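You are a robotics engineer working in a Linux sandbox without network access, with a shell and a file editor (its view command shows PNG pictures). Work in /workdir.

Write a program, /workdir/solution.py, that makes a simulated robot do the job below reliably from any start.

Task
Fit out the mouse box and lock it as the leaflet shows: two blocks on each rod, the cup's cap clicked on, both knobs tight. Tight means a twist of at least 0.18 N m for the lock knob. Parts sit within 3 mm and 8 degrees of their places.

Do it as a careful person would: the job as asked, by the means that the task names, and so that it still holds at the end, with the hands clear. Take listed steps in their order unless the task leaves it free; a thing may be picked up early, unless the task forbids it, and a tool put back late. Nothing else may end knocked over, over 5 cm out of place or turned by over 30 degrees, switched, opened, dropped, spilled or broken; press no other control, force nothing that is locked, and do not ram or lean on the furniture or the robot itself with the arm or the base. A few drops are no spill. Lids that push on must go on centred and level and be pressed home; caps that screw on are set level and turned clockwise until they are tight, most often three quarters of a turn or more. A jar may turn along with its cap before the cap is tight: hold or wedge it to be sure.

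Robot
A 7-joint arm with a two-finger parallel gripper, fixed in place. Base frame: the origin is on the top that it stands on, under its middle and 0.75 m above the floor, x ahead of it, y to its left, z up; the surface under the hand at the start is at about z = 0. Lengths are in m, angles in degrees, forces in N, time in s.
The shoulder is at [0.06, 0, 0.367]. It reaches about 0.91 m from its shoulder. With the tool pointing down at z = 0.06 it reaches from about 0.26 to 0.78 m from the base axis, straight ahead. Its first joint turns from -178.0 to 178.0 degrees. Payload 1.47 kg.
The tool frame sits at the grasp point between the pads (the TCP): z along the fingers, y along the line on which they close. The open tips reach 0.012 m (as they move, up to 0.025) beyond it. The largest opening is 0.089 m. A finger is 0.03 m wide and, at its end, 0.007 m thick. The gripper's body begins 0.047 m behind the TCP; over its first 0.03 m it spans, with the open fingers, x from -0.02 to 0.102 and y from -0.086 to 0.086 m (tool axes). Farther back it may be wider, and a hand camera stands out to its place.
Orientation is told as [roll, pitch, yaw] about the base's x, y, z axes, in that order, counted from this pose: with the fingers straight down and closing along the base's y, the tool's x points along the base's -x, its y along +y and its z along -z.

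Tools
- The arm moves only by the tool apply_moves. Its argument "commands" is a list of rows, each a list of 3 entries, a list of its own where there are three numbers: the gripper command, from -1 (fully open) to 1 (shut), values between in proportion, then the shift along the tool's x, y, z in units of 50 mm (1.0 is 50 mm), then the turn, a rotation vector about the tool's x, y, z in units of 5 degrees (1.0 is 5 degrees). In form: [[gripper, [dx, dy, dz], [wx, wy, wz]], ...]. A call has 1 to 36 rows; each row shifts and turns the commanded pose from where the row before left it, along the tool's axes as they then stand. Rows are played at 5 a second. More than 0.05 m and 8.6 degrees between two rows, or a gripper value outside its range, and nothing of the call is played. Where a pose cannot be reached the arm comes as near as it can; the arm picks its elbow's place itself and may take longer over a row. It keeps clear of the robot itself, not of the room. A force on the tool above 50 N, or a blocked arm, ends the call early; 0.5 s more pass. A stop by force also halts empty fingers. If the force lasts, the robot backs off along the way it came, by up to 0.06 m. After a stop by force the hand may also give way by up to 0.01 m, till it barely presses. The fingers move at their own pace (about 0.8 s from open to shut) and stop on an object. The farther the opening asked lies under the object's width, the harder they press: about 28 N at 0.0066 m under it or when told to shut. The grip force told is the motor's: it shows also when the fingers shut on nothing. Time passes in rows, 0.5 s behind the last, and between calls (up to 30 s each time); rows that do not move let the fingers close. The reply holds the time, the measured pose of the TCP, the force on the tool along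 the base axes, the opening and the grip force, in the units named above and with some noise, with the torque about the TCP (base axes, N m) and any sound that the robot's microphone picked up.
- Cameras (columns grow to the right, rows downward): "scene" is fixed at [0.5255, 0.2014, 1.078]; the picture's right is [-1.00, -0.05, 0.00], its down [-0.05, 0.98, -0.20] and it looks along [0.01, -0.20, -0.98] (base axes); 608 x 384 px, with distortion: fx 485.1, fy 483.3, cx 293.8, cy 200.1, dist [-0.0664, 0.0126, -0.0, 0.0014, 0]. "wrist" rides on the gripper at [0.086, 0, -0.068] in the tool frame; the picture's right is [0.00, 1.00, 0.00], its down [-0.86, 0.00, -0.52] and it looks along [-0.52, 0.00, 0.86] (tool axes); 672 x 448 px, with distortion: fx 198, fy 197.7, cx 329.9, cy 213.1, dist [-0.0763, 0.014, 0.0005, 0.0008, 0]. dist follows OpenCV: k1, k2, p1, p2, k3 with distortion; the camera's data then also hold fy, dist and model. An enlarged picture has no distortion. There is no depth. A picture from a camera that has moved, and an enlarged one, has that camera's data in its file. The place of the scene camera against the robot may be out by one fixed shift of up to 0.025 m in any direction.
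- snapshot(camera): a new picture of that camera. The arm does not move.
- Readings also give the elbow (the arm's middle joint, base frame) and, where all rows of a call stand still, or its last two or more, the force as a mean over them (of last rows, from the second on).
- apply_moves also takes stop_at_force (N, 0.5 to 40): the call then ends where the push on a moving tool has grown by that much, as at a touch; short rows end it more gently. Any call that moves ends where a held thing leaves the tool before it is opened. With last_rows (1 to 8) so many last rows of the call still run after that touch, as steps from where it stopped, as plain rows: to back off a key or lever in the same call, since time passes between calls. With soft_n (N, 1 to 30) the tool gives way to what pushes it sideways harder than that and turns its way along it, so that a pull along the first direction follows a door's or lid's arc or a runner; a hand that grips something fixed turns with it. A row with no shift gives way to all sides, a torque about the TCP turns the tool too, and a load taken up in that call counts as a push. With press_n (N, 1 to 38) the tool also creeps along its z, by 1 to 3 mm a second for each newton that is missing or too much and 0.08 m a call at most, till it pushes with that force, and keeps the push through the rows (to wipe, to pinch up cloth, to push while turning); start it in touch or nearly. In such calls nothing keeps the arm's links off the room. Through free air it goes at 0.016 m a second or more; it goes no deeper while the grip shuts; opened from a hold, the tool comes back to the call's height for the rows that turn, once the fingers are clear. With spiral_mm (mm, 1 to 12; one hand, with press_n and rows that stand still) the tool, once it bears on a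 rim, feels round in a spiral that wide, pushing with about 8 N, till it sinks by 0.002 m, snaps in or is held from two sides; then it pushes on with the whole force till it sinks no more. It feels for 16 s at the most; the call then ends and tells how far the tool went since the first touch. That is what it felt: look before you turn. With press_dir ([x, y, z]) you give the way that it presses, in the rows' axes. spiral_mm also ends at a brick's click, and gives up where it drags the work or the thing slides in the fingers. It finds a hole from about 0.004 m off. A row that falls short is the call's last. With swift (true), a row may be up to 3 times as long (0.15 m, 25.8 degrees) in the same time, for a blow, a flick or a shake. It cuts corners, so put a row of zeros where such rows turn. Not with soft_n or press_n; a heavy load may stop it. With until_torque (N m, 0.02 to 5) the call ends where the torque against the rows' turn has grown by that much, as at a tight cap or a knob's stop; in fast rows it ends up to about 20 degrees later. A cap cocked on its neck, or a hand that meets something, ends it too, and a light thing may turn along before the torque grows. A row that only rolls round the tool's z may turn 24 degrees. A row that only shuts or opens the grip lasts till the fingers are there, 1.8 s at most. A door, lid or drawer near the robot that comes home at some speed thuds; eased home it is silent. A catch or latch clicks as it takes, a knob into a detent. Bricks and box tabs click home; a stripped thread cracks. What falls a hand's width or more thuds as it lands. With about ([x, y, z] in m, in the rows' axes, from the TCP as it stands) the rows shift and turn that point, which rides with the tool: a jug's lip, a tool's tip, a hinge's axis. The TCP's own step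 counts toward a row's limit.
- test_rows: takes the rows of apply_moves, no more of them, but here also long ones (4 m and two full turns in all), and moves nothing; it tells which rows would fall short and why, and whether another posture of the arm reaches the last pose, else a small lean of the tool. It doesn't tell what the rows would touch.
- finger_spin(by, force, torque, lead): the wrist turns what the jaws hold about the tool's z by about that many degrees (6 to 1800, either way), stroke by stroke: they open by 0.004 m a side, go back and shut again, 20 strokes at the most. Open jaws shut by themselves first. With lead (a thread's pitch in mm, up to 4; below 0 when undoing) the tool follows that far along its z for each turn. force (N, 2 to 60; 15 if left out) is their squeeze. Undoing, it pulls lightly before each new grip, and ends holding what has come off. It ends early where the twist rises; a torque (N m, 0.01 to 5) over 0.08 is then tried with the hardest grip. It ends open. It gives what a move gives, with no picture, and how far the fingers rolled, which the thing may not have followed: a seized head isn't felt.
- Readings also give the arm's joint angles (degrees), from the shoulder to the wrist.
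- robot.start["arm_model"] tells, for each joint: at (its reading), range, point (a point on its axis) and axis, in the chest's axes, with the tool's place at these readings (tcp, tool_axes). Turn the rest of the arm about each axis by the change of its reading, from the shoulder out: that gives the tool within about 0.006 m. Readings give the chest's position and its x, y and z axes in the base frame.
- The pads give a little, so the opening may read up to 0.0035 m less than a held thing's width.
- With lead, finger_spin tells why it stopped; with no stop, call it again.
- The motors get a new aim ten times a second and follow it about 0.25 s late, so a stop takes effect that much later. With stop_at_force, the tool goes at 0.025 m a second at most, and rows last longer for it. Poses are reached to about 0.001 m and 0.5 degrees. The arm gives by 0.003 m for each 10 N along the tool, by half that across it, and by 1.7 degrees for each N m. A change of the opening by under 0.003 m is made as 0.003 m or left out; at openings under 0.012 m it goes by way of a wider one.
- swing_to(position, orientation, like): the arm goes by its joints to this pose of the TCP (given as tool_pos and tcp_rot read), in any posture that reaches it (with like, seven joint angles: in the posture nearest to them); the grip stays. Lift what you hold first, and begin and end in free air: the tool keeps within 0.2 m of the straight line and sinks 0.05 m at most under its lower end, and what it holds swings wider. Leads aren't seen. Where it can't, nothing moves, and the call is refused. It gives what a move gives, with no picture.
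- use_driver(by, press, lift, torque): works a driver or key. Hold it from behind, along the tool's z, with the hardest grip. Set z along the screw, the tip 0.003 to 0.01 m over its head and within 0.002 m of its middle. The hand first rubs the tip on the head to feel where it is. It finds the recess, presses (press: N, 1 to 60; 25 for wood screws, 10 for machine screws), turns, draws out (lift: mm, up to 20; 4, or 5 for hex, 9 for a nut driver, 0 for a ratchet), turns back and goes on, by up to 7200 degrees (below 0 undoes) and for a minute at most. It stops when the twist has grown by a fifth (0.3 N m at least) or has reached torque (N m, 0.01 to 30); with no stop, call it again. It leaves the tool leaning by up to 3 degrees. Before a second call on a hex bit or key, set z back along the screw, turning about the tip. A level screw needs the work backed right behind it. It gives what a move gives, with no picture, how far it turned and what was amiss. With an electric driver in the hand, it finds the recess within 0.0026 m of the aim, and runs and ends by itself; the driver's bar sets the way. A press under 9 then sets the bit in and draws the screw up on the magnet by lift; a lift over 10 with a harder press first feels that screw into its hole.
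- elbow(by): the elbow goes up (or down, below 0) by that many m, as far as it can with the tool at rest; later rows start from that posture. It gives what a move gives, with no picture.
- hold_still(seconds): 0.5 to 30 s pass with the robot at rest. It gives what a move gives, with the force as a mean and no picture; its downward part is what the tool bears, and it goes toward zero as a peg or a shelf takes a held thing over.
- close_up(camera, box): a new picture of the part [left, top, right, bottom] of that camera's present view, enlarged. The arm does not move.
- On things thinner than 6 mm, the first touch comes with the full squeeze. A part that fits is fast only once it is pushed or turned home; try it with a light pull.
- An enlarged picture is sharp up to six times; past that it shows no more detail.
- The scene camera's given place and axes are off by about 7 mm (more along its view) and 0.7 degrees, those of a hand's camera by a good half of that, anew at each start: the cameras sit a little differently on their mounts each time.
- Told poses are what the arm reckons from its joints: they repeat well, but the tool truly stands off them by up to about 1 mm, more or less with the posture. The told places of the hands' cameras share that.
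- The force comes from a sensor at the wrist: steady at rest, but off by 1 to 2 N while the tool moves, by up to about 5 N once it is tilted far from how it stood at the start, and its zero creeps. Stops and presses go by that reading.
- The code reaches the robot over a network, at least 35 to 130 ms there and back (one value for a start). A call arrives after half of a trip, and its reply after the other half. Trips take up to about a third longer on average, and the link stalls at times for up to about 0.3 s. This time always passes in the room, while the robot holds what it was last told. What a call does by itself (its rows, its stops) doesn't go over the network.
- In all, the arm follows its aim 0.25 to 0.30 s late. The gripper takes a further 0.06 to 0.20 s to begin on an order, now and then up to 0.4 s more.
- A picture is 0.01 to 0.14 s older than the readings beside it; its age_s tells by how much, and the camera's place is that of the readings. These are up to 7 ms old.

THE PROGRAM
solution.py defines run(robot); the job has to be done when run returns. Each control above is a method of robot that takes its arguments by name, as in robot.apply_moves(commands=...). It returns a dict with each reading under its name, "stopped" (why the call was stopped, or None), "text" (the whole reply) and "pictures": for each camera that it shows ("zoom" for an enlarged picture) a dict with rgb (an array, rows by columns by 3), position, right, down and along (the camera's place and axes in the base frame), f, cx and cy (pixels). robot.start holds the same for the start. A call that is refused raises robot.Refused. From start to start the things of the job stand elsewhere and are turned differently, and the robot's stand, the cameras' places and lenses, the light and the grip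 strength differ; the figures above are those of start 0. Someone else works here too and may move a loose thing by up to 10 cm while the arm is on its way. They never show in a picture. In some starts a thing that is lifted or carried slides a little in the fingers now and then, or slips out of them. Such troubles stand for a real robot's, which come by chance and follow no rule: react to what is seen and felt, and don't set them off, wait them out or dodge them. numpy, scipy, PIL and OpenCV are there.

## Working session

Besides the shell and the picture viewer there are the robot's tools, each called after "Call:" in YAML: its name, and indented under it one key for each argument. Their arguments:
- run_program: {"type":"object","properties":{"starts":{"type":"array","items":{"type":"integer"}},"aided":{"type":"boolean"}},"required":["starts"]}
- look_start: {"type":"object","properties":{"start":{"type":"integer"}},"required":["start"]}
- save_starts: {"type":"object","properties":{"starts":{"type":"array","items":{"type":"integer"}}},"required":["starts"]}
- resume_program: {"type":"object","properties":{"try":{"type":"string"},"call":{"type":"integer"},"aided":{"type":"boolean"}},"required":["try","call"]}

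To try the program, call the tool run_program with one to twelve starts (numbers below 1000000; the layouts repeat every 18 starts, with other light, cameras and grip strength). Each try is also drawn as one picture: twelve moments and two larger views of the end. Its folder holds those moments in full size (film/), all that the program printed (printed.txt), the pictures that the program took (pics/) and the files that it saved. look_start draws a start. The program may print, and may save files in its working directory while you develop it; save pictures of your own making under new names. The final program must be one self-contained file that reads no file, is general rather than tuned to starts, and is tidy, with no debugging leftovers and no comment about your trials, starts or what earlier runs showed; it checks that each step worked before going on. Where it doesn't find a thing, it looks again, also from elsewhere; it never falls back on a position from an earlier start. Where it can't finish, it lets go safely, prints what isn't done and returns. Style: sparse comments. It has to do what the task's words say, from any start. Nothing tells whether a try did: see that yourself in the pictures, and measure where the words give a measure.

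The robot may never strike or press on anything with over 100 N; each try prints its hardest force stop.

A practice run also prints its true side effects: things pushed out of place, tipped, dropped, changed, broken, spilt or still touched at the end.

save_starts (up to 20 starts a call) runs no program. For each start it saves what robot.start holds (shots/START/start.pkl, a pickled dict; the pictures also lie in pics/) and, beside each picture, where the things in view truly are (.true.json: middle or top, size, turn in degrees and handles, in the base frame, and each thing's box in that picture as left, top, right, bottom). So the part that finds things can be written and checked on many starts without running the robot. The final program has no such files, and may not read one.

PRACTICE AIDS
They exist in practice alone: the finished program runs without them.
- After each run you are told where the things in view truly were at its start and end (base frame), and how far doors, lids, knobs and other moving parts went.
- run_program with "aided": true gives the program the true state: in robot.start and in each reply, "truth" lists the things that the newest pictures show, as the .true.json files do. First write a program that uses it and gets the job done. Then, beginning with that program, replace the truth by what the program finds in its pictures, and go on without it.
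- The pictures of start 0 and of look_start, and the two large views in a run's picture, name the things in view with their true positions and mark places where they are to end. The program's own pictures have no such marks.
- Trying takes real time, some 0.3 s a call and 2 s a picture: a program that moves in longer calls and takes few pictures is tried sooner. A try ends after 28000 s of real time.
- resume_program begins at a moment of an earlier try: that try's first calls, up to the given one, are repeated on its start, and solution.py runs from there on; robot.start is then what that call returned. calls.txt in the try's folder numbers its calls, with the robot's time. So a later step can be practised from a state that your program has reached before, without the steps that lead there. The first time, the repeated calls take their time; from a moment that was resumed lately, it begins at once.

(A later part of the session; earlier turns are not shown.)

```bash
cd /workdir; wc -l dev/src/*; cat dev/src/10_geometry* dev/src/20_models*
```

```text
  132 dev/src/10_geometry.py
  278 dev/src/20_models.py
  307 dev/src/30_vision.py
  117 dev/src/35_search.py
  161 dev/src/40_arm.py
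  139 dev/src/50_plan.py
  581 dev/src/60_job.py
 1715 total
"""Fits out the mouse box and locks it.

Poses are 4x4 matrices in the bench frame: its origin lies on the table under the box, x runs along
the box toward the lid, y toward the baffles' holders. Lengths are in m, angles in degrees.
"""
import functools
import itertools
from dataclasses import dataclass, replace

import cv2
import numpy as np
from scipy.optimize import least_squares
from scipy.spatial.transform import Rotation

MM = 0.001
EX, EY, UP = np.eye(3)
TOOL_DOWN = np.diag([-1.0, 1.0, -1.0])


class Trouble(Exception):
    """A step did not work; another look and another try may mend it."""


class Lost(Trouble):
    """A part has to be looked for."""

    def __init__(self, message, kind, near):
        super().__init__(message)
        self.kind, self.near = kind, near


# ---------------------------------------------------------------- geometry

def turn(vector):
    return Rotation.from_rotvec(vector, degrees=True).as_matrix()


def turn_vector(R):
    return Rotation.from_matrix(R).as_rotvec(degrees=True)


def unit(v):
    return v / (np.linalg.norm(v, axis=-1, keepdims=True) + 1e-12)


def dot(a, b):
    return (a * b).sum(-1)


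def across(v, direction):
    """The part of v that is square to a unit direction."""
    return v - dot(v, direction)[..., None] * direction


def angle(a, b):
    return np.degrees(np.arccos(np.clip(dot(unit(a), unit(b)), -1, 1)))


def apart(a, b):
    """The distance between points as seen from above."""
    return np.linalg.norm(np.subtract(a, b)[..., :2], axis=-1)


def swing(a, b):
    """The least rotation that takes direction a to direction b."""
    return turn(unit(np.cross(a, b)) * angle(a, b))


def rigid(R=np.eye(3), at=(0, 0, 0)):
    T = np.eye(4)
    T[:3, :3], T[:3, 3] = R, at
    return T


def inverse(T):
    return rigid(T[:3, :3].T, -T[:3, :3].T @ T[:3, 3])


def apply(T, points):
    return np.asarray(points) @ T[:3, :3].T + T[:3, 3]


def moved(T, shift=(0, 0, 0), R=np.eye(3)):
    """T shifted, and turned about its own origin, along the outer frame's axes."""
    return rigid(R @ T[:3, :3], T[:3, 3] + shift)


def line(start, goal, step, degrees=7):
    """Poses from start (left out) to goal in even steps."""
    shift, by = goal[:3, 3] - start[:3, 3], turn_vector(goal[:3, :3] @ start[:3, :3].T)
    count = max(1, int(np.ceil(max(np.linalg.norm(shift) / step, np.linalg.norm(by) / degrees))))
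    return [moved(start, shift * t, turn(by * t)) for t in np.arange(1, count + 1) / count]


def grid(*axes):
    return np.stack(np.meshgrid(*axes, indexing='ij'), -1).reshape(-1, len(axes))


def span(low, high, step):
    return np.linspace(low, high, int(np.ceil((high - low) / step - 1e-6)) + 1)


def slab(x0, x1, y0, y1, z, step=0.7 * MM):
    return grid(span(x0, x1, step), span(y0, y1, step), [z])


def disc(x, y, z, radius, step=0.7 * MM):
    points = slab(-radius, radius, -radius, radius, z, step)
    return points[np.hypot(points[:, 0], points[:, 1]) <= radius] + [x, y, 0]


def skin(low, high, step):
    """Points on the six faces of a cuboid."""
    axes = [span(a, b, step) for a, b in zip(low, high)]
    return np.vstack([grid(*[a[[0, -1]] if j == i else a for j, a in enumerate(axes)]) for i in range(3)])


def circle(x, y, z, radius, count=48):
    """An edge: rows of point, tangent and the direction from which it can be seen."""
    a = np.arange(count) * 2 * np.pi / count
    c, s, zero = np.cos(a), np.sin(a), np.zeros(count)
    return np.c_[x + radius * c, y + radius * s, z + zero, -s, c, zero, zero, zero, zero + np.sign(z)]


def rectangle(x0, x1, y0, y1, z, step):
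    corners = np.array([[x0, y0, z], [x1, y0, z], [x1, y1, z], [x0, y1, z]])
    rows = []
    for a, b in zip(corners, np.roll(corners, -1, 0)):
        count = max(2, round(np.linalg.norm(b - a) / step))
        rows += [[*(a + (b - a) * (i + 0.5) / count), *unit(b - a), 0, 0, np.sign(z)] for i in range(count)]
    return np.array(rows)


# ---------------------------------------------------------------- the kit

BOARD, BOARD_TOP = (-0.35, 0.35, -0.125, 0.215), 0.005
FLOOR, RIM = 0.031, 0.081
SLOT_X, SLOT_Y = 0.0648, 0.012
SOCKET_X, SOCKET_Y, SOCKET_TOP = 0.065, -0.030, 0.043
RING_Y = -0.035
STUD_X, STUD_TOP = 0.120, 0.097
LABEL = (-0.075, 0.075, 0.0215, 0.064)
HANDLE = (-0.035, -0.0065, 0.002), (0.035, 0.0065, 0.022)


@dataclass
class Pinch:
    """Two opposite faces to grip. In its frame the fingers close along y, on a patch of x and z."""
    frame: np.ndarray
    width: float
    patch: tuple
    bite: float
    pitches: range
    lowest: float = -1.0


@dataclass(eq=False)
class Kind:
    """hull gives the silhouette, marks the other edges, sketch a few edges for searching, core the coloured points."""
    name: str
    size: np.ndarray
    cloud: np.ndarray
    hull: np.ndarray = None
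    marks: np.ndarray = None
    sketch: np.ndarray = None
    core: np.ndarray = None
    colour: str = None
    pinches: tuple = ()
    round: bool = False
    either_way_up: bool = False

    def symmetries(self):
        spins = range(0, 360, 10 if self.round else 180 if self.either_way_up else 360)
        flips = (0, 180) if self.either_way_up else (0,)
        return np.array([turn(spin * UP) @ turn(flip * EY) for flip in flips for spin in spins])


@dataclass(eq=False)
class Body:
    kind: Kind
    pose: np.ndarray

    @property
    def at(self):
        return self.pose[:3, 3]

    @property
    def axis(self):
        flipped = self.kind.either_way_up and self.pose[2, 2] < 0
        return self.pose[:3, 2] * (-1 if flipped else 1)

    @property
    def top(self):
        return self.at + self.axis * self.kind.size[2] / 2

    @property
    def tilt(self):
        return angle(self.axis, UP)

    @property
    def cloud(self):
        return apply(self.pose, self.kind.cloud)

    @property
    def hull(self):
        return apply(self.pose, self.kind.hull)


def round_kind(name, profile, rings, bite=0, colour=None, either_way_up=False):
    """profile: radius and height (mm) of the outer corners; rings: those of the circles on its faces."""
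    profile, rings = np.array(profile) * MM, np.array(rings) * MM
    if either_way_up:
        profile, rings = np.vstack([profile, profile * [1, -1]]), np.vstack([rings, rings * [1, -1]])
    r, h = abs(profile).max(0)
    wall = profile[profile[:, 0] == r, 1]
    cloud = [circle(0, 0, z, r, int(r * 9000))[:, :3] for z in span(-h, h, 0.7 * MM)] + [disc(0, 0, z, r) for z in (h, -h)]
    hull = np.vstack([circle(0, 0, z, radius)[:, :3] for radius, z in profile])
    marks = np.vstack([circle(0, 0, z, radius, 12 + int(2 * radius / MM)) for radius, z in rings])
    step = (3 * np.pi * r + 2 * np.ptp(wall)) / 36
    near, far = (circle(0, 0, z, r, int(2 * np.pi * r / step))[:, :6] for z in (wall.max(), wall.min()))
    sides = grid([-r, r], [0], span(wall.min(), wall.max(), step), [0], [0], [1])
    sketch = np.pad(np.vstack([near, far[far[:, 1] > 0], sides]), ((0, 0), (0, 1)), constant_values=1)
    if h > 3 * r:  # a slender thing's sides must not run on past its ends
        beyond = h + np.array([4, 8, 12]) * MM
        sketch = np.vstack([sketch, grid([-r, r], [0], np.r_[beyond, -beyond], [0], [0], [1], [-1.5])])
    core = np.vstack([np.eye(3), -np.eye(3)]) * [r, r, h] * 0.7
    pinches = (Pinch(np.eye(3), 2 * r, (0, wall.min(), wall.max()), bite * MM, range(-90, 91, 10) if either_way_up else range(-180, 180, 10)),
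               *(Pinch(turn(s * EX), 2 * h, (0.7 * r, -0.7 * r, 0.7 * r), r, range(1)) for s in (90, -90)))
    return Kind(name, 2 * np.array([r, r, h]), np.vstack(cloud), hull, marks, sketch, core, colour, pinches, True, either_way_up)


def baffle_kind():
    half = np.array([42, 2, 24.5]) * MM
    x, y, z = half
    hull = np.vstack([grid(*zip(-h, h)) for h in half - np.array([(0, 0, 2.5), (2.5, 1.3, 0)]) * MM])
    sketch = rectangle(-x, x, -z, z, 1, 7 * MM)[:, [0, 6, 1, 3, 5, 4, 8]]
    core = grid(np.linspace(-0.9 * x, 0.9 * x, 5), [0], [-0.85 * z, 0, 0.85 * z])
    pitches = range(-90, 91, 10)
    pinches = (Pinch(np.eye(3), 2 * y, (x, -z, z), 0.018, pitches), Pinch(turn(90 * UP), 2 * x, (y, -z, z), 0.018, pitches),
               Pinch(turn(90 * EX), 2 * z, (x, -y, y), 0.004, range(-30, 31, 10)))
    return Kind('baffle', 2 * half, skin(-half, half, 0.7 * MM), hull, np.zeros((0, 9)), sketch, core, 'orange', pinches, False, True)


def lid_kind():
    half = np.array([132, 72, 2]) * MM
    (x, y, z), (hx, hy, top) = half, HANDLE[1]
    cloud = np.vstack([skin(-half, half, 0.7 * MM), skin(*HANDLE, 0.7 * MM)])
    marks = np.vstack([rectangle(*LABEL, z, 5 * MM)] + [circle(s * STUD_X, 0, z, 3.8 * MM, 16) for s in (1, -1)])
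    sketch = np.vstack([rectangle(-x, x, -y, y, z, 0.025), rectangle(*LABEL, z, 0.02)])[:, [0, 1, 2, 3, 4, 5, 8]]
    core = grid(np.linspace(-0.07, 0.07, 8), [0.025, 0.061], [z])
    pinches = tuple(Pinch(turn(heading * UP), 2 * long, (short, z, top), 0.012, range(-50, 51, 5), z + 3 * MM)
                    for heading, long, short in ((90, hx, hy), (270, hx, hy), (0, hy, hx), (180, hy, hx)))
    return Kind('lid', 2 * half, cloud, grid(*zip(-half, half)), marks, sketch, core, 'yellow', pinches)


def box_kind():
    clouds = [slab(-0.135, 0.135, -0.075, 0.075, 0.028), slab(-0.11, 0.11, -0.07, 0.07, FLOOR)]
    marks = [rectangle(-0.1097, 0.1097, -0.0698, 0.0698, RIM, 4 * MM), rectangle(-0.1072, 0.1072, -0.0673, 0.0673, RIM, 6 * MM),
             circle(0, RING_Y, 0.0345, 0.0204, 40)]
    clouds += [circle(0, RING_Y, 0.035, r * MM, 200)[:, :3] for r in (18.5, 19.2, 20)]
    for s in (1, -1):
        blocks = [(0.1075, 0.11, -0.07, 0.07), (0, 0.11, 0.0675, 0.07), (0, 0.11, -0.07, -0.0675), (0.11, 0.13, -0.01, 0.01),
                  (0.019, 0.0285, 0.007, 0.0176), (0.101, 0.108, 0.007, 0.0176)]
        clouds += [slab(*block, RIM) * [s, 1, 1] for block in blocks]
        clouds += [disc(s * SOCKET_X, SOCKET_Y, SOCKET_TOP, 0.008)]
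        marks += [circle(s * SOCKET_X, SOCKET_Y, SOCKET_TOP, r, 24) for r in (0.008, 0.0049)]
        marks += [circle(s * STUD_X, 0, STUD_TOP, 0.002, 12), rectangle(s * 0.019, s * 0.022, 0.007, 0.0176, 0.0805, 2 * MM)]
    return Kind('box', np.array([0.27, 0.15, STUD_TOP]), np.vstack(clouds), marks=np.vstack(marks))


BOX, BAFFLE, LID = box_kind(), baffle_kind(), lid_kind()
ROD = round_kind('rod', [(2, 24), (3, 23)], [(2, 24)], 17, either_way_up=True)
BLOCK = round_kind('block', [(13.5, 8), (14.05, 7.5)], [(14.05, 7.7), (3.75, 6.6)], 12, 'teal', True)
CUP = round_kind('cup', [(16.6, 13), (17.1, 12.5), (17.1, -12.5), (16.6, -13)], [(17, 12.7), (14.4, 13.2), (17, -12.7)], 14)
CAP = round_kind('cap', [(19, 5), (20, 4), (20, -4), (19, -5)], [(19, 5), (19, -5)], 7, 'red')
KNOB = round_kind('knob', [(13.2, 8.4), (14.15, 7.4), (14.15, -3.6), (10, -8.5)], [(14.15, 7.5), (3.25, 7.7), (3.25, -8.5)], 10, 'yellow')
STUD = round_kind('stud', [(2, 8), (3, 7), (3, -8)], [(2, 8)])
ROD_HOLDER = round_kind('rod holder', [(8, 7.5), (8.5, 7), (8.5, -7.5)], [(8.3, 7.3), (4.6, 7.5)])
ROD_HOLDER.sketch = np.vstack([ROD_HOLDER.sketch, ROD.sketch[ROD.sketch[:, 2] > -8 * MM] + np.eye(7)[2] * 16.5 * MM])
BAFFLE_HOLDER = Kind('baffle holder', np.array([0.06, 0.017, 0.014]), slab(-0.03, 0.03, -0.0085, 0.0085, 0.007))


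@dataclass(eq=False)
class Seat:
    """A place for a part. It goes in over the last `entry` m, onto `guide`, and may stand `proud` till it is driven home."""
    kind: Kind
    pose: np.ndarray
    entry: float = 0.0
    guide: Kind = None
    proud: float = 0.0
    any_heading: bool = False

    @property
    def at(self):
        return self.pose[:3, 3]

    def holds(self, body):
        if body.kind is not self.kind or apart(body.at, self.at) > 3 * MM or not -3 * MM < body.at[2] - self.at[2] < self.proud + 3 * MM:
            return False
        turns = self.pose[:3, :3].T @ body.pose[:3, :3] @ self.kind.symmetries
        return body.tilt < 7 and (self.kind.round or np.linalg.norm(turn_vector(turns), axis=1).min() < 7)


def leaflet():
    """The seats in the box's frame, in the order of the leaflet's steps."""
    def seat(kind, x, y, foot, *more):
        return Seat(kind, rigid(at=(x, y, foot + kind.size[2] / 2)), *more)

    sides = (1, -1)
    return [*(seat(BAFFLE, s * SLOT_X, SLOT_Y, FLOOR, RIM - FLOOR) for s in sides),
            *(seat(ROD, s * SOCKET_X, SOCKET_Y, FLOOR, SOCKET_TOP - FLOOR) for s in sides),
            *(seat(BLOCK, s * SOCKET_X, SOCKET_Y, foot, FLOOR + ROD.size[2] - foot, ROD)
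              for foot in (SOCKET_TOP, SOCKET_TOP + BLOCK.size[2]) for s in sides),
            seat(CUP, 0, RING_Y, FLOOR, 0.005), seat(CAP, 0, RING_Y, 0.0505, 0.007, CUP, 0.003),
            seat(LID, 0, 0, RIM, STUD_TOP - RIM),
            *(seat(KNOB, s * STUD_X, 0, RIM + LID.size[2], 0.012, STUD, 0.006) for s in sides)]


class Relief:
    """A height map of the bench and what stands on it."""
    LOW, SHAPE = np.array([-0.7, -0.45]), (1250, 900)

    def __init__(self, heights):
        self.heights = heights
        self.widened = {0: heights}

    @classmethod
    def bare(cls, base):
        """Table and board, the robot's stand, and a bank for all that stands behind the board."""
        points = np.c_[grid(*map(np.arange, cls.SHAPE)) * MM + cls.LOW, np.zeros(np.prod(cls.SHAPE))]
        (x, y, _), (sx, sy, _) = points.T, apply(inverse(base), points).T
        heights = BOARD_TOP * ((x > BOARD[0]) & (x < BOARD[1]) & (y > BOARD[2]) & (y < BOARD[3]))
        heights = np.maximum(heights, np.clip((BOARD[2] - 0.01 - y) * 2.4, 0, 0.28))
        heights = np.maximum(heights, 0.1 * ((abs(sx) < 0.14) & (sy > -0.13) & (sy < 0.215)))
        return cls(heights.reshape(cls.SHAPE).astype(np.float32))

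    def cells(self, points):
        i = ((points[..., 0] - self.LOW[0]) / MM + 0.5).astype(int).clip(0, self.SHAPE[0] - 1)
        j = ((points[..., 1] - self.LOW[1]) / MM + 0.5).astype(int).clip(0, self.SHAPE[1] - 1)
        return i * self.SHAPE[1] + j

    def plus(self, clouds):
        heights = self.heights.copy()
        for points in clouds:
            np.maximum.at(heights.ravel(), self.cells(points), points[:, 2].astype(np.float32))
        return Relief(heights)

    def under(self, points, margin=0):
        """The greatest height within so many mm of each point."""
        if margin not in self.widened:
            self.widened[margin] = cv2.dilate(self.heights, np.ones((2 * margin + 1,) * 2, np.uint8))
        return self.widened[margin].ravel()[self.cells(points)]

    def shortfall(self, points, margin=0):
        """How far a set of points has to rise to be clear."""
        return (self.under(points, margin) - points[..., 2]).max(-1)

    def hides(self, points, eye):
        rays = points[:, None] + unit(eye - points)[:, None] * np.arange(0.004, 0.12, 0.0015)[:, None]
        return self.shortfall(rays) > 1.2 * MM


# ---------------------------------------------------------------- the hand

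FULL_GAP = 0.0889
FINGER = np.array([  # half width, inner and outer face from the pad, start and end behind the tip
    [16, 0, 7, 0, 38], [9, 0, 12.5, 8, 40], [15, 3, 17, 38, 65], [12, 17, 24, 44, 65], [12, 24, 31, 51, 70],
    [7, 31, 51, 56, 85]]) * MM
PALM = np.array([[(-28, -51, -90), (28, 51, -47)], [(-54, -48, -135), (38, 48, -78)], [(-48, -48, -300), (48, 48, -135)]]) * MM
CAMERA_HOUSING = np.array([(61, -18, -108), (112, 18, -58)]) * MM


def tip_reach(gap):
    """How far the fingertips stand beyond the tool frame; they swing on 55 mm links."""
    return np.sqrt(0.055 ** 2 - (gap / 2 - 0.009) ** 2) - 0.030


def hand_cuboids(gap):
    tip, cuboids = tip_reach(gap), []
    for (x, y0, y1, h0, h1), side in itertools.product(FINGER, (1, -1)):
        y0, y1 = sorted([side * (gap / 2 + y0), side * (gap / 2 + y1)])
        cuboids.append([(-x, y0, tip - h1), (x, y1, tip - h0)])
    return np.concatenate([cuboids, PALM])


@functools.cache
def hand_points(gap):
    """Points on the hand's surface in the tool frame, from the fingertips back."""
    cuboids = [*hand_cuboids(gap), CAMERA_HOUSING]
    steps = [3.6] * 2 + [5] * (2 * len(FINGER) - 2) + [9, 25, 35, 9]
    points = np.vstack([skin(low, high, step * MM) for (low, high), step in zip(cuboids, steps)])
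    points = points[np.argsort(-points[:, 2], kind='stable')]
    # the corners of the fingertips are rounded
    centre = np.array([0.012, 0, tip_reach(gap) - 0.004])
    beyond = (abs(points) * [1, 0, 0] + points * [0, 0, 1] - centre)
    corner = (beyond[:, 0] > 0) & (beyond[:, 2] > 0)
    excess = beyond[corner] - unit(beyond[corner]) * np.minimum(np.linalg.norm(beyond[corner], axis=1), 0.004)[:, None]
    points[corner] -= excess * np.c_[np.sign(points[corner, 0]), np.ones((corner.sum(), 2))]
    return points


def hand_hides(points, eye, gap):
    """Which points the hand hides from the eye; all in the tool frame."""
    cuboids = hand_cuboids(gap)[:-1]
    ray = points - eye + 1e-9
    t = (cuboids[:, :, None] - eye) / ray
    enter, leave = t.min(1).max(-1), t.max(1).min(-1)
    return ((enter < leave) & (enter < 0.98) & (leave > 0)).any(0)
```

```bash
cd /workdir; cat dev/src/30_vision* dev/src/35_search*
```

```text
# ---------------------------------------------------------------- pictures

TINTS = {'teal': (-1, 1, 0), 'red': (1, -0.7, -0.3), 'yellow': (0.4, 0.6, -1), 'orange': (1, -0.3, -0.7)}


class View:
    """A picture without distortion, with the camera's pose and the hand's."""

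    def __init__(self, picture, base, mount=np.eye(4), tool=None, gap=FULL_GAP, held=None):
        self.rgb = np.asarray(picture['rgb'], np.float32)
        self.f, self.centre = picture['f'], np.array([picture['cx'], picture['cy']])
        axes = Rotation.from_matrix(np.c_[picture['right'], picture['down'], picture['along']]).as_matrix()
        self.told = base @ rigid(axes, picture['position'])
        self.mount, self.tool, self.gap, self.held = mount, tool, gap, held
        self.channels = {}

    @property
    def pose(self):
        return self.told @ self.mount

    @property
    def eye(self):
        return self.pose[:3, 3]

    def project(self, points):
        v = apply(inverse(self.pose), points)
        return v[..., :2] / np.maximum(v[..., 2:], MM) * self.f + self.centre

    def rays(self, pixels):
        pixels = np.asarray(pixels, float)
        return np.concatenate([(pixels - self.centre) / self.f, np.ones_like(pixels[..., :1])], -1) @ self.pose[:3, :3].T

    def on_level(self, pixels, z):
        rays = self.rays(pixels)
        return self.eye + rays * (z - self.eye[2]) / np.minimum(rays[..., 2:], -0.05)

    def scale(self, point):
        """Pixels to the metre at a point."""
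        return self.f / max(apply(inverse(self.pose), point)[2], 0.02)

    def behind_hand(self, points):
        to_tool, gap = inverse(self.tool), self.gap
        if self.held:
            to_tool, gap = moved(to_tool, -apply(to_tool, self.held.at) * EY), gap - 1.5 * MM
        return hand_hides(apply(to_tool, points), apply(to_tool, self.eye), gap)

    def sees(self, points, relief):
        pixels = self.project(points)
        inside = ((pixels > 4) & (pixels < np.array(self.rgb.shape[1::-1]) - 5)).all(-1)
        return inside & ~self.behind_hand(points) & ~relief.hides(points, self.eye)

    def cover(self, bodies):
        """The pixels that some bodies take up."""
        mask = np.zeros(self.rgb.shape[:2], np.float32)
        for body in bodies:
            border = cv2.convexHull(self.project(body.hull).clip(-1e4, 1e4).astype(np.int32))
            cv2.fillConvexPoly(mask, border, 1)
            cv2.polylines(mask, [border], True, 1, 2 + int(2 * MM * self.scale(body.at)))
        return mask

    def clear(self):
        """The pixels that the hand leaves free."""
        height, width = self.rgb.shape[:2]
        pixels = grid(np.linspace(0, height, 56), np.linspace(0, width, 84))[:, ::-1]
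        free = ~self.behind_hand(self.eye + self.rays(pixels)).reshape(56, 84)
        free = cv2.resize(cv2.erode(free.astype(np.float32), None), (width, height))
        return np.pad(free[2:-2, 2:-2], 2)

    def channel(self, name):
        if name not in self.channels:
            rgb = cv2.GaussianBlur(self.rgb, (0, 0), 0.9)
            if name in TINTS:
                self.channels[name] = rgb @ np.float32(TINTS[name]) / (rgb.mean(2) + 40)
            else:
                self.channels[name] = np.log(rgb.mean(2) + 10)
        return self.channels[name]

    def mask(self, colour):
        if (colour, 'mask') not in self.channels:
            logs = np.log(cv2.GaussianBlur(self.rgb, (0, 0), 1.0) + 10)
            rg, gb = logs[..., 0] - logs[..., 1], logs[..., 1] - logs[..., 2]
            masks = {'teal': (rg < -0.33) & (gb < 0.33) & (gb > -0.1), 'red': rg - gb > 0.5,
                     'yellow': (gb > 0.55) & (rg < 0.3 * gb + 0.02) & (rg > -0.1),
                     'orange': (rg > 0.33) & (gb > 0.38) & (rg > 0.42 * gb)}
            self.channels[colour, 'mask'] = masks[colour].astype(np.float32)
        return self.channels[colour, 'mask']

    def grain(self, blur):
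        """Edge directions as doubled angles, of nearly the same weight for weak and strong edges."""
        key = round(blur, 1)
        if key not in self.channels:
            logs = np.log(cv2.GaussianBlur(self.rgb, (0, 0), 1.2) + 10)
            gx, gy = cv2.Sobel(logs, -1, 1, 0), cv2.Sobel(logs, -1, 0, 1)
            xx, yy, xy = (gx * gx).mean(2), (gy * gy).mean(2), (gx * gy).mean(2)
            field = np.dstack([xx - yy, 2 * xy]) / (xx + yy + 6 * np.median(xx + yy) + 1e-4)[..., None]
            self.channels[key] = cv2.GaussianBlur(field, (0, 0), max(key, 0.5))
        return self.channels[key]


def sample(image, pixels):
    flat = np.asarray(pixels, np.float32).reshape(-1, 2)
    padded = np.vstack([flat, np.zeros((-len(flat) % 512, 2), np.float32)]).reshape(-1, 512, 2)
    values = cv2.remap(image, padded, None, cv2.INTER_LINEAR, borderMode=cv2.BORDER_REPLICATE)
    return values.reshape(-1, *image.shape[2:])[:len(flat)].reshape(*np.shape(pixels)[:-1], *image.shape[2:])


def outline(body, view, count=90):
    """Points and tangents along the body's silhouette, which runs clockwise in the picture."""
    vertices = body.hull
    order = cv2.convexHull(view.project(vertices).astype(np.float32), returnPoints=False).ravel()
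    a, b = vertices[order], vertices[np.roll(order, -1)]
    lengths = np.linalg.norm(np.cross(b - a, unit(a - view.eye)), axis=1) + 1e-9
    if body.kind is BAFFLE:  # seen edge-on, only its short edges tell how high it is
        lengths = np.where(lengths > 1.2 * MM, lengths.clip(0.015), lengths)
    ends = np.cumsum(lengths)
    along = (np.arange(count) + 0.5) * ends[-1] / count
    i = np.searchsorted(ends, along)
    return b[i] - (b - a)[i] * ((ends[i] - along) / lengths[i])[:, None], unit(b - a)[i]


def contours(body, view, relief):
    """The edges of a body that a view should show: points, tangents, and which lie on the silhouette."""
    marks, R = body.kind.marks, body.pose[:3, :3]
    points, tangents = apply(body.pose, marks[:, :3]), marks[:, 3:6] @ R.T
    facing = (marks[:, 6:] @ R.T * unit(view.eye - points)).sum(1) > 0.25
    points, tangents, rim = points[facing], tangents[facing], np.zeros(facing.sum(), bool)
    if body.kind.hull is not None:
        edge, along = outline(body, view)
        border = view.project(edge).astype(np.float32)
        gap = 0.7 * MM * view.scale(body.at)
        inner = np.array([cv2.pointPolygonTest(border, tuple(p), True) > gap for p in view.project(points)], bool)
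        points, tangents = np.vstack([edge, points[inner]]), np.vstack([along, tangents[inner]])
        rim = np.arange(len(points)) < len(edge)
    seen = view.sees(points, relief)
    if body.kind is BLOCK and len(points):  # no edge shows against another block
        centre, pixels = view.project(body.at), view.project(points)
        beside = pixels + unit(pixels - centre) * 2 * MM * view.scale(body.at)
        seen &= ~rim | (sample(view.mask('teal'), beside) < 0.5)
    if view.held not in (None, body) and len(points):
        seen &= sample(view.cover([view.held]), view.project(points)) < 0.5
    return points[seen], tangents[seen], rim[seen]


def trace(body, view, relief, reach):
    """Looks for each edge across its expected place.

    Returns the model points whose edge was found, the normals of the planes through the eye and
    those edges, and how many points were in sight.
    """
    points, tangents, rim = contours(body, view, relief)
    if not len(points):
        return points, points, 0
    pixels = view.project(points)
    along = unit(view.project(points + 1e-4 * tangents) - pixels)
    outward = along[:, ::-1] * [1, -1]
    radius = max(reach * view.scale(body.at), 2.0)
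    step = max(0.5, radius / 30)
    offsets = np.arange(-round(radius / step) - 2, round(radius / step) + 3) * step
    lines = pixels[:, None, None] + offsets[:, None, None] * outward[:, None, None] + np.c_[[-3, -1, 1, 3]] * along[:, None, None]

    def slope(channel):
        profile = sample(view.channel(channel), lines).mean(2)
        return (profile[:, :-2] - profile[:, 2:]) / (2 * step)

    strength = abs(slope('grey'))
    tinted = rim & bool(body.kind.colour) & (body.kind is not LID)
    if tinted.any():
        strength[tinted] = slope(body.kind.colour)[tinted]
    floor = np.where(tinted, 0.03, 0.008)
    before, here, after = strength[:, :-2], strength[:, 1:-1], strength[:, 2:]
    peaks = here * ((here >= before) & (here > after) & (here > floor[:, None]))
    best = (peaks * np.exp(-0.7 * (offsets[2:-2] / radius) ** 2)).argmax(1)
    pick = np.arange(len(points)), best
    bend = np.minimum(before[pick] - 2 * here[pick] + after[pick], -1e-9)
    found = peaks[pick] > 0
    edge = pixels + outward * (offsets[best + 2] + found * step * (before[pick] - after[pick]) / (2 * bend))[:, None]
    normals = unit(np.cross(view.rays(edge), view.rays(edge + along)))
    return points[found], normals[found], len(points)


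def fit(body, views, relief, shift, tilt, reaches=(3, 1.5, 0.8, 0.5), mount=None):
    """Moves the body onto its edges and returns the share of them that match.

    shift (mm) and tilt (degrees) tell how far the pose may be out along and about the bench's axes,
    or about the columns of a matrix. With a mount, the camera's seat on the hand is corrected too.
    """
    spread = np.zeros((12, 12))
    for i, (size, factor) in enumerate([(shift, MM), (tilt, np.pi / 180)]):
        spread[3 * i:3 * i + 3, 3 * i:3 * i + 3] = factor * (size if np.ndim(size) == 2 else np.eye(3) * size)
    if mount is not None:
        spread[6:, 6:] = np.diag([5 * MM] * 3 + [0.012] * 3)
    total = np.zeros(12)
    for reach in np.multiply(reaches, MM):
        seen = [trace(body, view, relief, reach) for view in views]
        local = [apply(inverse(body.pose), points) for points, _, _ in seen]
        for _ in range(3):
            H, g = np.eye(12), -total
            for view, own, (_, normals, count) in zip(views, local, seen):
                points, R = apply(body.pose, own), view.pose[:3, :3]
                miss = (normals * (points - view.eye)).sum(1)
                J = np.c_[normals, np.cross(points - body.at, normals),
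                          -normals @ R, -np.cross(points - view.eye, normals) @ R] @ spread
                width = max(reach / 3, 0.7 / view.scale(body.at))
                weight = 1 / (1 + (miss / width) ** 2) / max(count, 40) / (0.06 * MM) ** 2
                H, g = H + J.T @ (J * weight[:, None]), g - J.T @ (weight * miss)
            step = np.linalg.solve(H, g)
            total, step = total + step, spread @ step
            body.pose = moved(body.pose, step[:3], turn(np.degrees(step[3:6])))
            if mount is not None:
                mount[:] = mount @ rigid(turn(np.degrees(step[9:])), step[6:9])
    return match(body, views, relief)


def match(body, views, relief):
    hits, count = 0, 0
    for view in views:
        points, normals, in_sight = trace(body, view, relief, MM)
        hits += (abs((normals * (points - view.eye)).sum(1)) < max(0.4 * MM, 1 / view.scale(body.at))).sum()
        count += in_sight
    return hits / max(count, 40)


def likeness(body, views, relief, shifts, blur, most=150):
    """How well the pictures' edges run along the body's at each of many shifts."""
    total, count = np.zeros(len(shifts)), np.zeros(len(shifts))
    for view in views:
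        points, tangents, _ = contours(body, view, relief)
        keep = np.linspace(0, len(points) - 1, min(most, len(points))).astype(int)
        points, tangents = points[keep], tangents[keep]
        if len(points):
            x, y = unit(view.project(points + 1e-4 * tangents) - view.project(points)).T
            grain = sample(view.grain(blur * view.scale(body.at)), view.project(points + shifts[:, None]))
            total += grain[..., 0] @ (y * y - x * x) - grain[..., 1] @ (2 * x * y)
            count += len(points)
    return total / np.maximum(count, 30)


def slide_to_edges(body, views, relief, reach, step, turns=(0,)):
    """Moves the body to the best of a grid of shifts (mm) and turns about the vertical."""
    shifts = grid(*[span(-r, r, step) for r in reach]) * MM
    best = -1, body.pose
    for by in turns:
        trial = Body(body.kind, moved(body.pose, R=turn(by * UP)))
        scores = likeness(trial, views, relief, shifts, 0.4 * step * MM)
        if scores.max() > best[0]:
            best = scores.max(), moved(trial.pose, shifts[scores.argmax()])
    body.pose = best[1]
    return best[0]


def spot_box(view):
    """The rough pose of a dark box with two orange baffles beside it, or None."""
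    orange = view.mask('orange')
    seeds = view.on_level(np.argwhere(orange)[:, ::-1], 0.04) if orange.any() else np.zeros((0, 3))
    seeds = np.unique(np.round(seeds[np.hypot(*seeds[:, :2].T) < 1.0, :2] / 0.008), axis=0) * 0.008
    seeds = seeds[::len(seeds) // 250 + 1]
    if not len(seeds):
        return None
    orange, grey = cv2.GaussianBlur(orange, (0, 0), 1.5), view.channel('grey')
    baffles = [grid(s * np.array([0.03, 0.046, 0.062, 0.078, 0.094]), [0.15], [0.03, 0.045]) for s in (1, -1)]
    inside = grid(span(-0.1, 0.1, 0.04), span(-0.06, 0.06, 0.04), [0.075])
    around = np.vstack([grid(span(-0.1, 0.1, 0.04), [-0.085, 0.085], [0.075]), grid([-0.122, 0.122], [-0.055, -0.03, 0.03, 0.055], [0.075])])
    best = 0.12, None
    for heading, side in itertools.product(range(0, 360, 3), (1, -1)):
        R = turn(heading * UP)
        centres = np.c_[seeds, np.zeros(len(seeds))] - R @ [side * 0.062, 0.15, 0]

        def mean(image, points):
            return sample(image, view.project(centres[:, None] + points @ R.T)).mean(1)

        score = np.sqrt(mean(orange, baffles[0]) * mean(orange, baffles[1])) * (mean(grey, around) - mean(grey, inside))
        if score.max() > best[0]:
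            best = score.max(), rigid(R, centres[score.argmax()])
    return best[1]


def home_in(box, views, bare, reach, turns):
    """Finds the box's edges from a rough pose; returns the share of them that match."""
    for scope, step, by in ((reach, 2.5, turns), ((3, 3, 4), 1, (-1, -0.5, 0, 0.5, 1))):
        slide_to_edges(box, views, bare.plus([box.cloud]), scope, step, by)
    return fit(box, views, bare.plus([box.cloud]), 3, (0.5, 0.5, 1), (1.2, 0.8, 0.5))


def calibrate(box, views, bare, mount):
    """Corrects the box's pose and the camera's mount from views all round the box."""
    sightings = []
    for view in views:
        seen = Body(BOX, box.pose)
        if home_in(seen, [view], bare, (20, 20, 20), range(-4, 5, 2)) > 0.4:
            sightings.append((view.told, inverse(view.pose) @ seen.pose))
    if len(sightings) < 3:
        return 0
    corners = grid([-0.1, 0.1], [-0.06, 0.06], [0.07])

    def poses(x):
        return rigid(turn(x[3:6]), x[:3] * MM), moved(box.pose, x[6:9] * MM, turn(x[9] * UP))

    def misses(x):
        seat, place = poses(x)
        gaps = [apply(told @ seat @ seen, corners) - apply(place, corners) for told, seen in sightings]
        return np.r_[np.ravel(gaps) / (0.7 * MM), x[:3] / (4, 4, 8), x[3:6] / 0.6]

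    mount[:], box.pose = poses(least_squares(misses, np.zeros(10), loss='soft_l1').x)
    return fit(box, views, bare.plus([box.cloud]), 3, (0.1, 0.1, 1), (1.2, 0.8, 0.5, 0.5), mount)


# ---------------------------------------------------------------- searching for parts

class Search:
    """Scores many poses of one kind of part against some views, leaving out the parts already known."""

    def __init__(self, kind, views, relief, known):
        self.kind, self.views, self.relief = kind, views, relief
        self.free = [view.clear * (1 - view.cover([body for body in known if body.kind is kind])) for view in views]
        self.masks = [free * cv2.GaussianBlur(view.mask(kind.colour), (0, 0), 1.5)
                      for view, free in zip(views, self.free) if kind.colour]
        self.random = np.random.default_rng(0)

    def score(self, R, at, blur):
        kind, total = self.kind, np.zeros(len(at))
        sketch, weights = kind.sketch[:, :6].astype(np.float32), kind.sketch[:, 6] / (kind.sketch[:, 6] > 0).sum()
        for i, view in enumerate(self.views):
            grain = view.grain(blur * view.scale(np.median(at, 0))) * self.free[i][..., None]
            for part in np.array_split(np.arange(len(at)), len(at) // 8000 + 1):
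                centres, frames = apply(inverse(view.pose), at[part]), view.pose[:3, :3].T @ R[part]
                if kind.round:
                    axes = frames[..., 2] * -np.sign(dot(frames[..., 2], centres))[:, None]
                    near = unit(across(-centres, axes))
                    frames = np.stack([np.cross(near, axes), near, axes], -1)
                centres, frames = centres.astype(np.float32)[..., None], frames.astype(np.float32)

                def pixels(points):
                    v = frames @ points.T.astype(np.float32) + centres
                    return (v[:, :2] / np.maximum(v[:, 2:], MM) * view.f).transpose(0, 2, 1) + view.centre.astype(np.float32)

                edge = pixels(sketch[:, :3])
                x, y = (pixels(sketch[:, :3] + MM * sketch[:, 3:]) - edge).transpose(2, 0, 1)
                seen = sample(grain, edge)
                agreement = (seen[..., 0] * (y * y - x * x) - seen[..., 1] * 2 * x * y) / (x * x + y * y + 0.02)
                total[part] += np.where(weights > 0, agreement, agreement.clip(0)) @ weights
                if kind.colour:
                    total[part] += 0.6 * sample(self.masks[i], pixels(kind.core)).mean(1)
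        return total / len(self.views)

    def merit(self, body):
        return self.score(body.pose[None, :3, :3], body.at[None], 0.6 * MM)[0]

    def colour_share(self, body):
        """How much of the body's core that is in sight has its colour."""
        if not self.kind.colour:
            return 1.0
        core = apply(body.pose, self.kind.core)
        shares = np.concatenate([sample(mask, view.project(core))[view.sees(core, self.relief)]
                                 for view, mask in zip(self.views, self.masks)])
        return shares.mean() if len(shares) else 0.0

    def spots(self, centre, radius, step):
        """Points near a centre where the part may lie; for a coloured part, only near its colour."""
        points = disc(*centre[:2], 0, radius, step)
        points = points[(points[:, 1] > BOARD[2] - 0.015) & (self.relief.under(points) < 0.095)]
        points[:, 2] = self.relief.under(points) + self.kind.size.min() / 2
        if self.kind.colour and len(points):
            view, reach = self.views[0], 0.05 if self.kind is LID else 0.012
            blobs = cv2.morphologyEx((self.masks[0] > 0.5).astype(np.uint8), cv2.MORPH_OPEN, None)
            distance = cv2.distanceTransform(1 - blobs, cv2.DIST_L2, 3)
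            points = points[sample(distance, view.project(points)) < reach * view.scale(centre)]
        return points

    def rest(self, R, at):
        """Lets poses down onto the relief."""
        cloud = self.kind.cloud
        probes = np.vstack([cloud[::len(cloud) // 24], self.kind.hull[::len(self.kind.hull) // 12 + 1]]) * [0.9, 0.9, 1]
        for part in np.array_split(np.arange(len(at)), len(at) // 8000 + 1):
            at[part, 2] += self.relief.shortfall(probes @ R[part].transpose(0, 2, 1) + at[part, None])
        return R, at

    def standing(self, centre, radius):
        headings = [0] if self.kind.round else range(0, 180 if self.kind.either_way_up else 360, 6)
        spots = self.spots(centre, radius, (2 if self.kind.round else 8 if self.kind is LID else 3) * MM)
        R, at = np.tile(turn(np.outer(headings, UP)), (len(spots), 1, 1)), np.repeat(spots, len(headings), 0)
        level = np.maximum(self.relief.under(at), BOARD_TOP * (self.relief.under(at, 8) > 0))
        return R, np.c_[at[:, :2], level + self.kind.size[2] / 2]

    def fallen(self, centre, radius, seats):
        """Poses of all sorts: lying, leaning, and stuck askew in a seat."""
        random, spots = self.random, self.spots(centre, radius, MM)
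        count = min(len(spots) * (6 if self.kind is ROD else 30), 200000)
        likely = {ROD: [90], LID: [0], BAFFLE: [90]}.get(self.kind, [0, 90, 90, 180])
        tilts = np.where(random.random(count) < 0.5, random.choice(likely, count), random.uniform(0, 60 if self.kind is LID else 180, count))
        spins = np.where(random.random(count) < 0.6, random.choice([0, 0, 90], count), random.uniform(0, 360, count))
        R = Rotation.from_euler('zxz', np.c_[spins, tilts, random.uniform(0, 360, count)], degrees=True).as_matrix()
        poses = [self.rest(R, spots[random.integers(max(len(spots), 1), size=count)])] if count else []
        for seat in seats:
            R = turn(random.normal(0, (12, 12, 3), (8000, 3)) * random.random((8000, 1)) * 2) @ seat.pose[:3, :3]
            foot = seat.at + (random.uniform(0, seat.entry, (8000, 1)) - self.kind.size[2] / 2) * UP
            poses.append((R, foot + R[..., 2] * self.kind.size[2] / 2 + random.normal(0, 2 * MM, (8000, 3))))
        return [np.concatenate(column) for column in zip(*poses)] if poses else (R, spots)

    def best(self, R, at, upright, count):
        """Refines the likeliest poses that lie apart; returns their matches and bodies, the best first."""
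        if not len(at):
            return []
        coarse = (1.2 if self.kind.round else 3) * MM
        scores, found = self.score(R, at, coarse), []
        lever, free = self.kind.size.max() / 2, np.array([1, 1, 0] if upright else [1, 1, 1])
        for _ in range(count):
            i = scores.argmax()
            if scores[i] < (0.3 if self.kind.colour else 0.06):
                break
            body = Body(self.kind, rigid(R[i], at[i]))
            scores[(np.linalg.norm(at - at[i], axis=1) < 0.012) & (upright | (abs(R[..., 2] @ R[i, :, 2]) > 0.9))] = -1
            for size in coarse * np.array([2, 2, 1.5, 1, 1, 0.6]):
                noise = self.random.normal(0, size, (2, 250, 3)) * self.random.random((1, 250, 1)) * (np.arange(250) > 0)[:, None]
                turns = turn(np.degrees(noise[0] / lever) * (UP if upright else 1.5)) @ body.pose[:3, :3]
                places = body.at + noise[1] * free
                j = self.score(turns, places, size / 2).argmax()
                body.pose = rigid(turns[j], places[j])
            shift, tilt = ((2, 2, 0.1), (0.05, 0.05, 2)) if upright else (2, 4)
            scores[(np.linalg.norm(at - body.at, axis=1) < 0.012) & (upright | (abs(R[..., 2] @ body.axis) > 0.9))] = -1
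            found.append((fit(body, self.views, self.relief, shift, tilt, (2, 1, 0.6)) * min(1, self.colour_share(body) / 0.7), body))
        return sorted(found, key=lambda pair: -pair[0])
```

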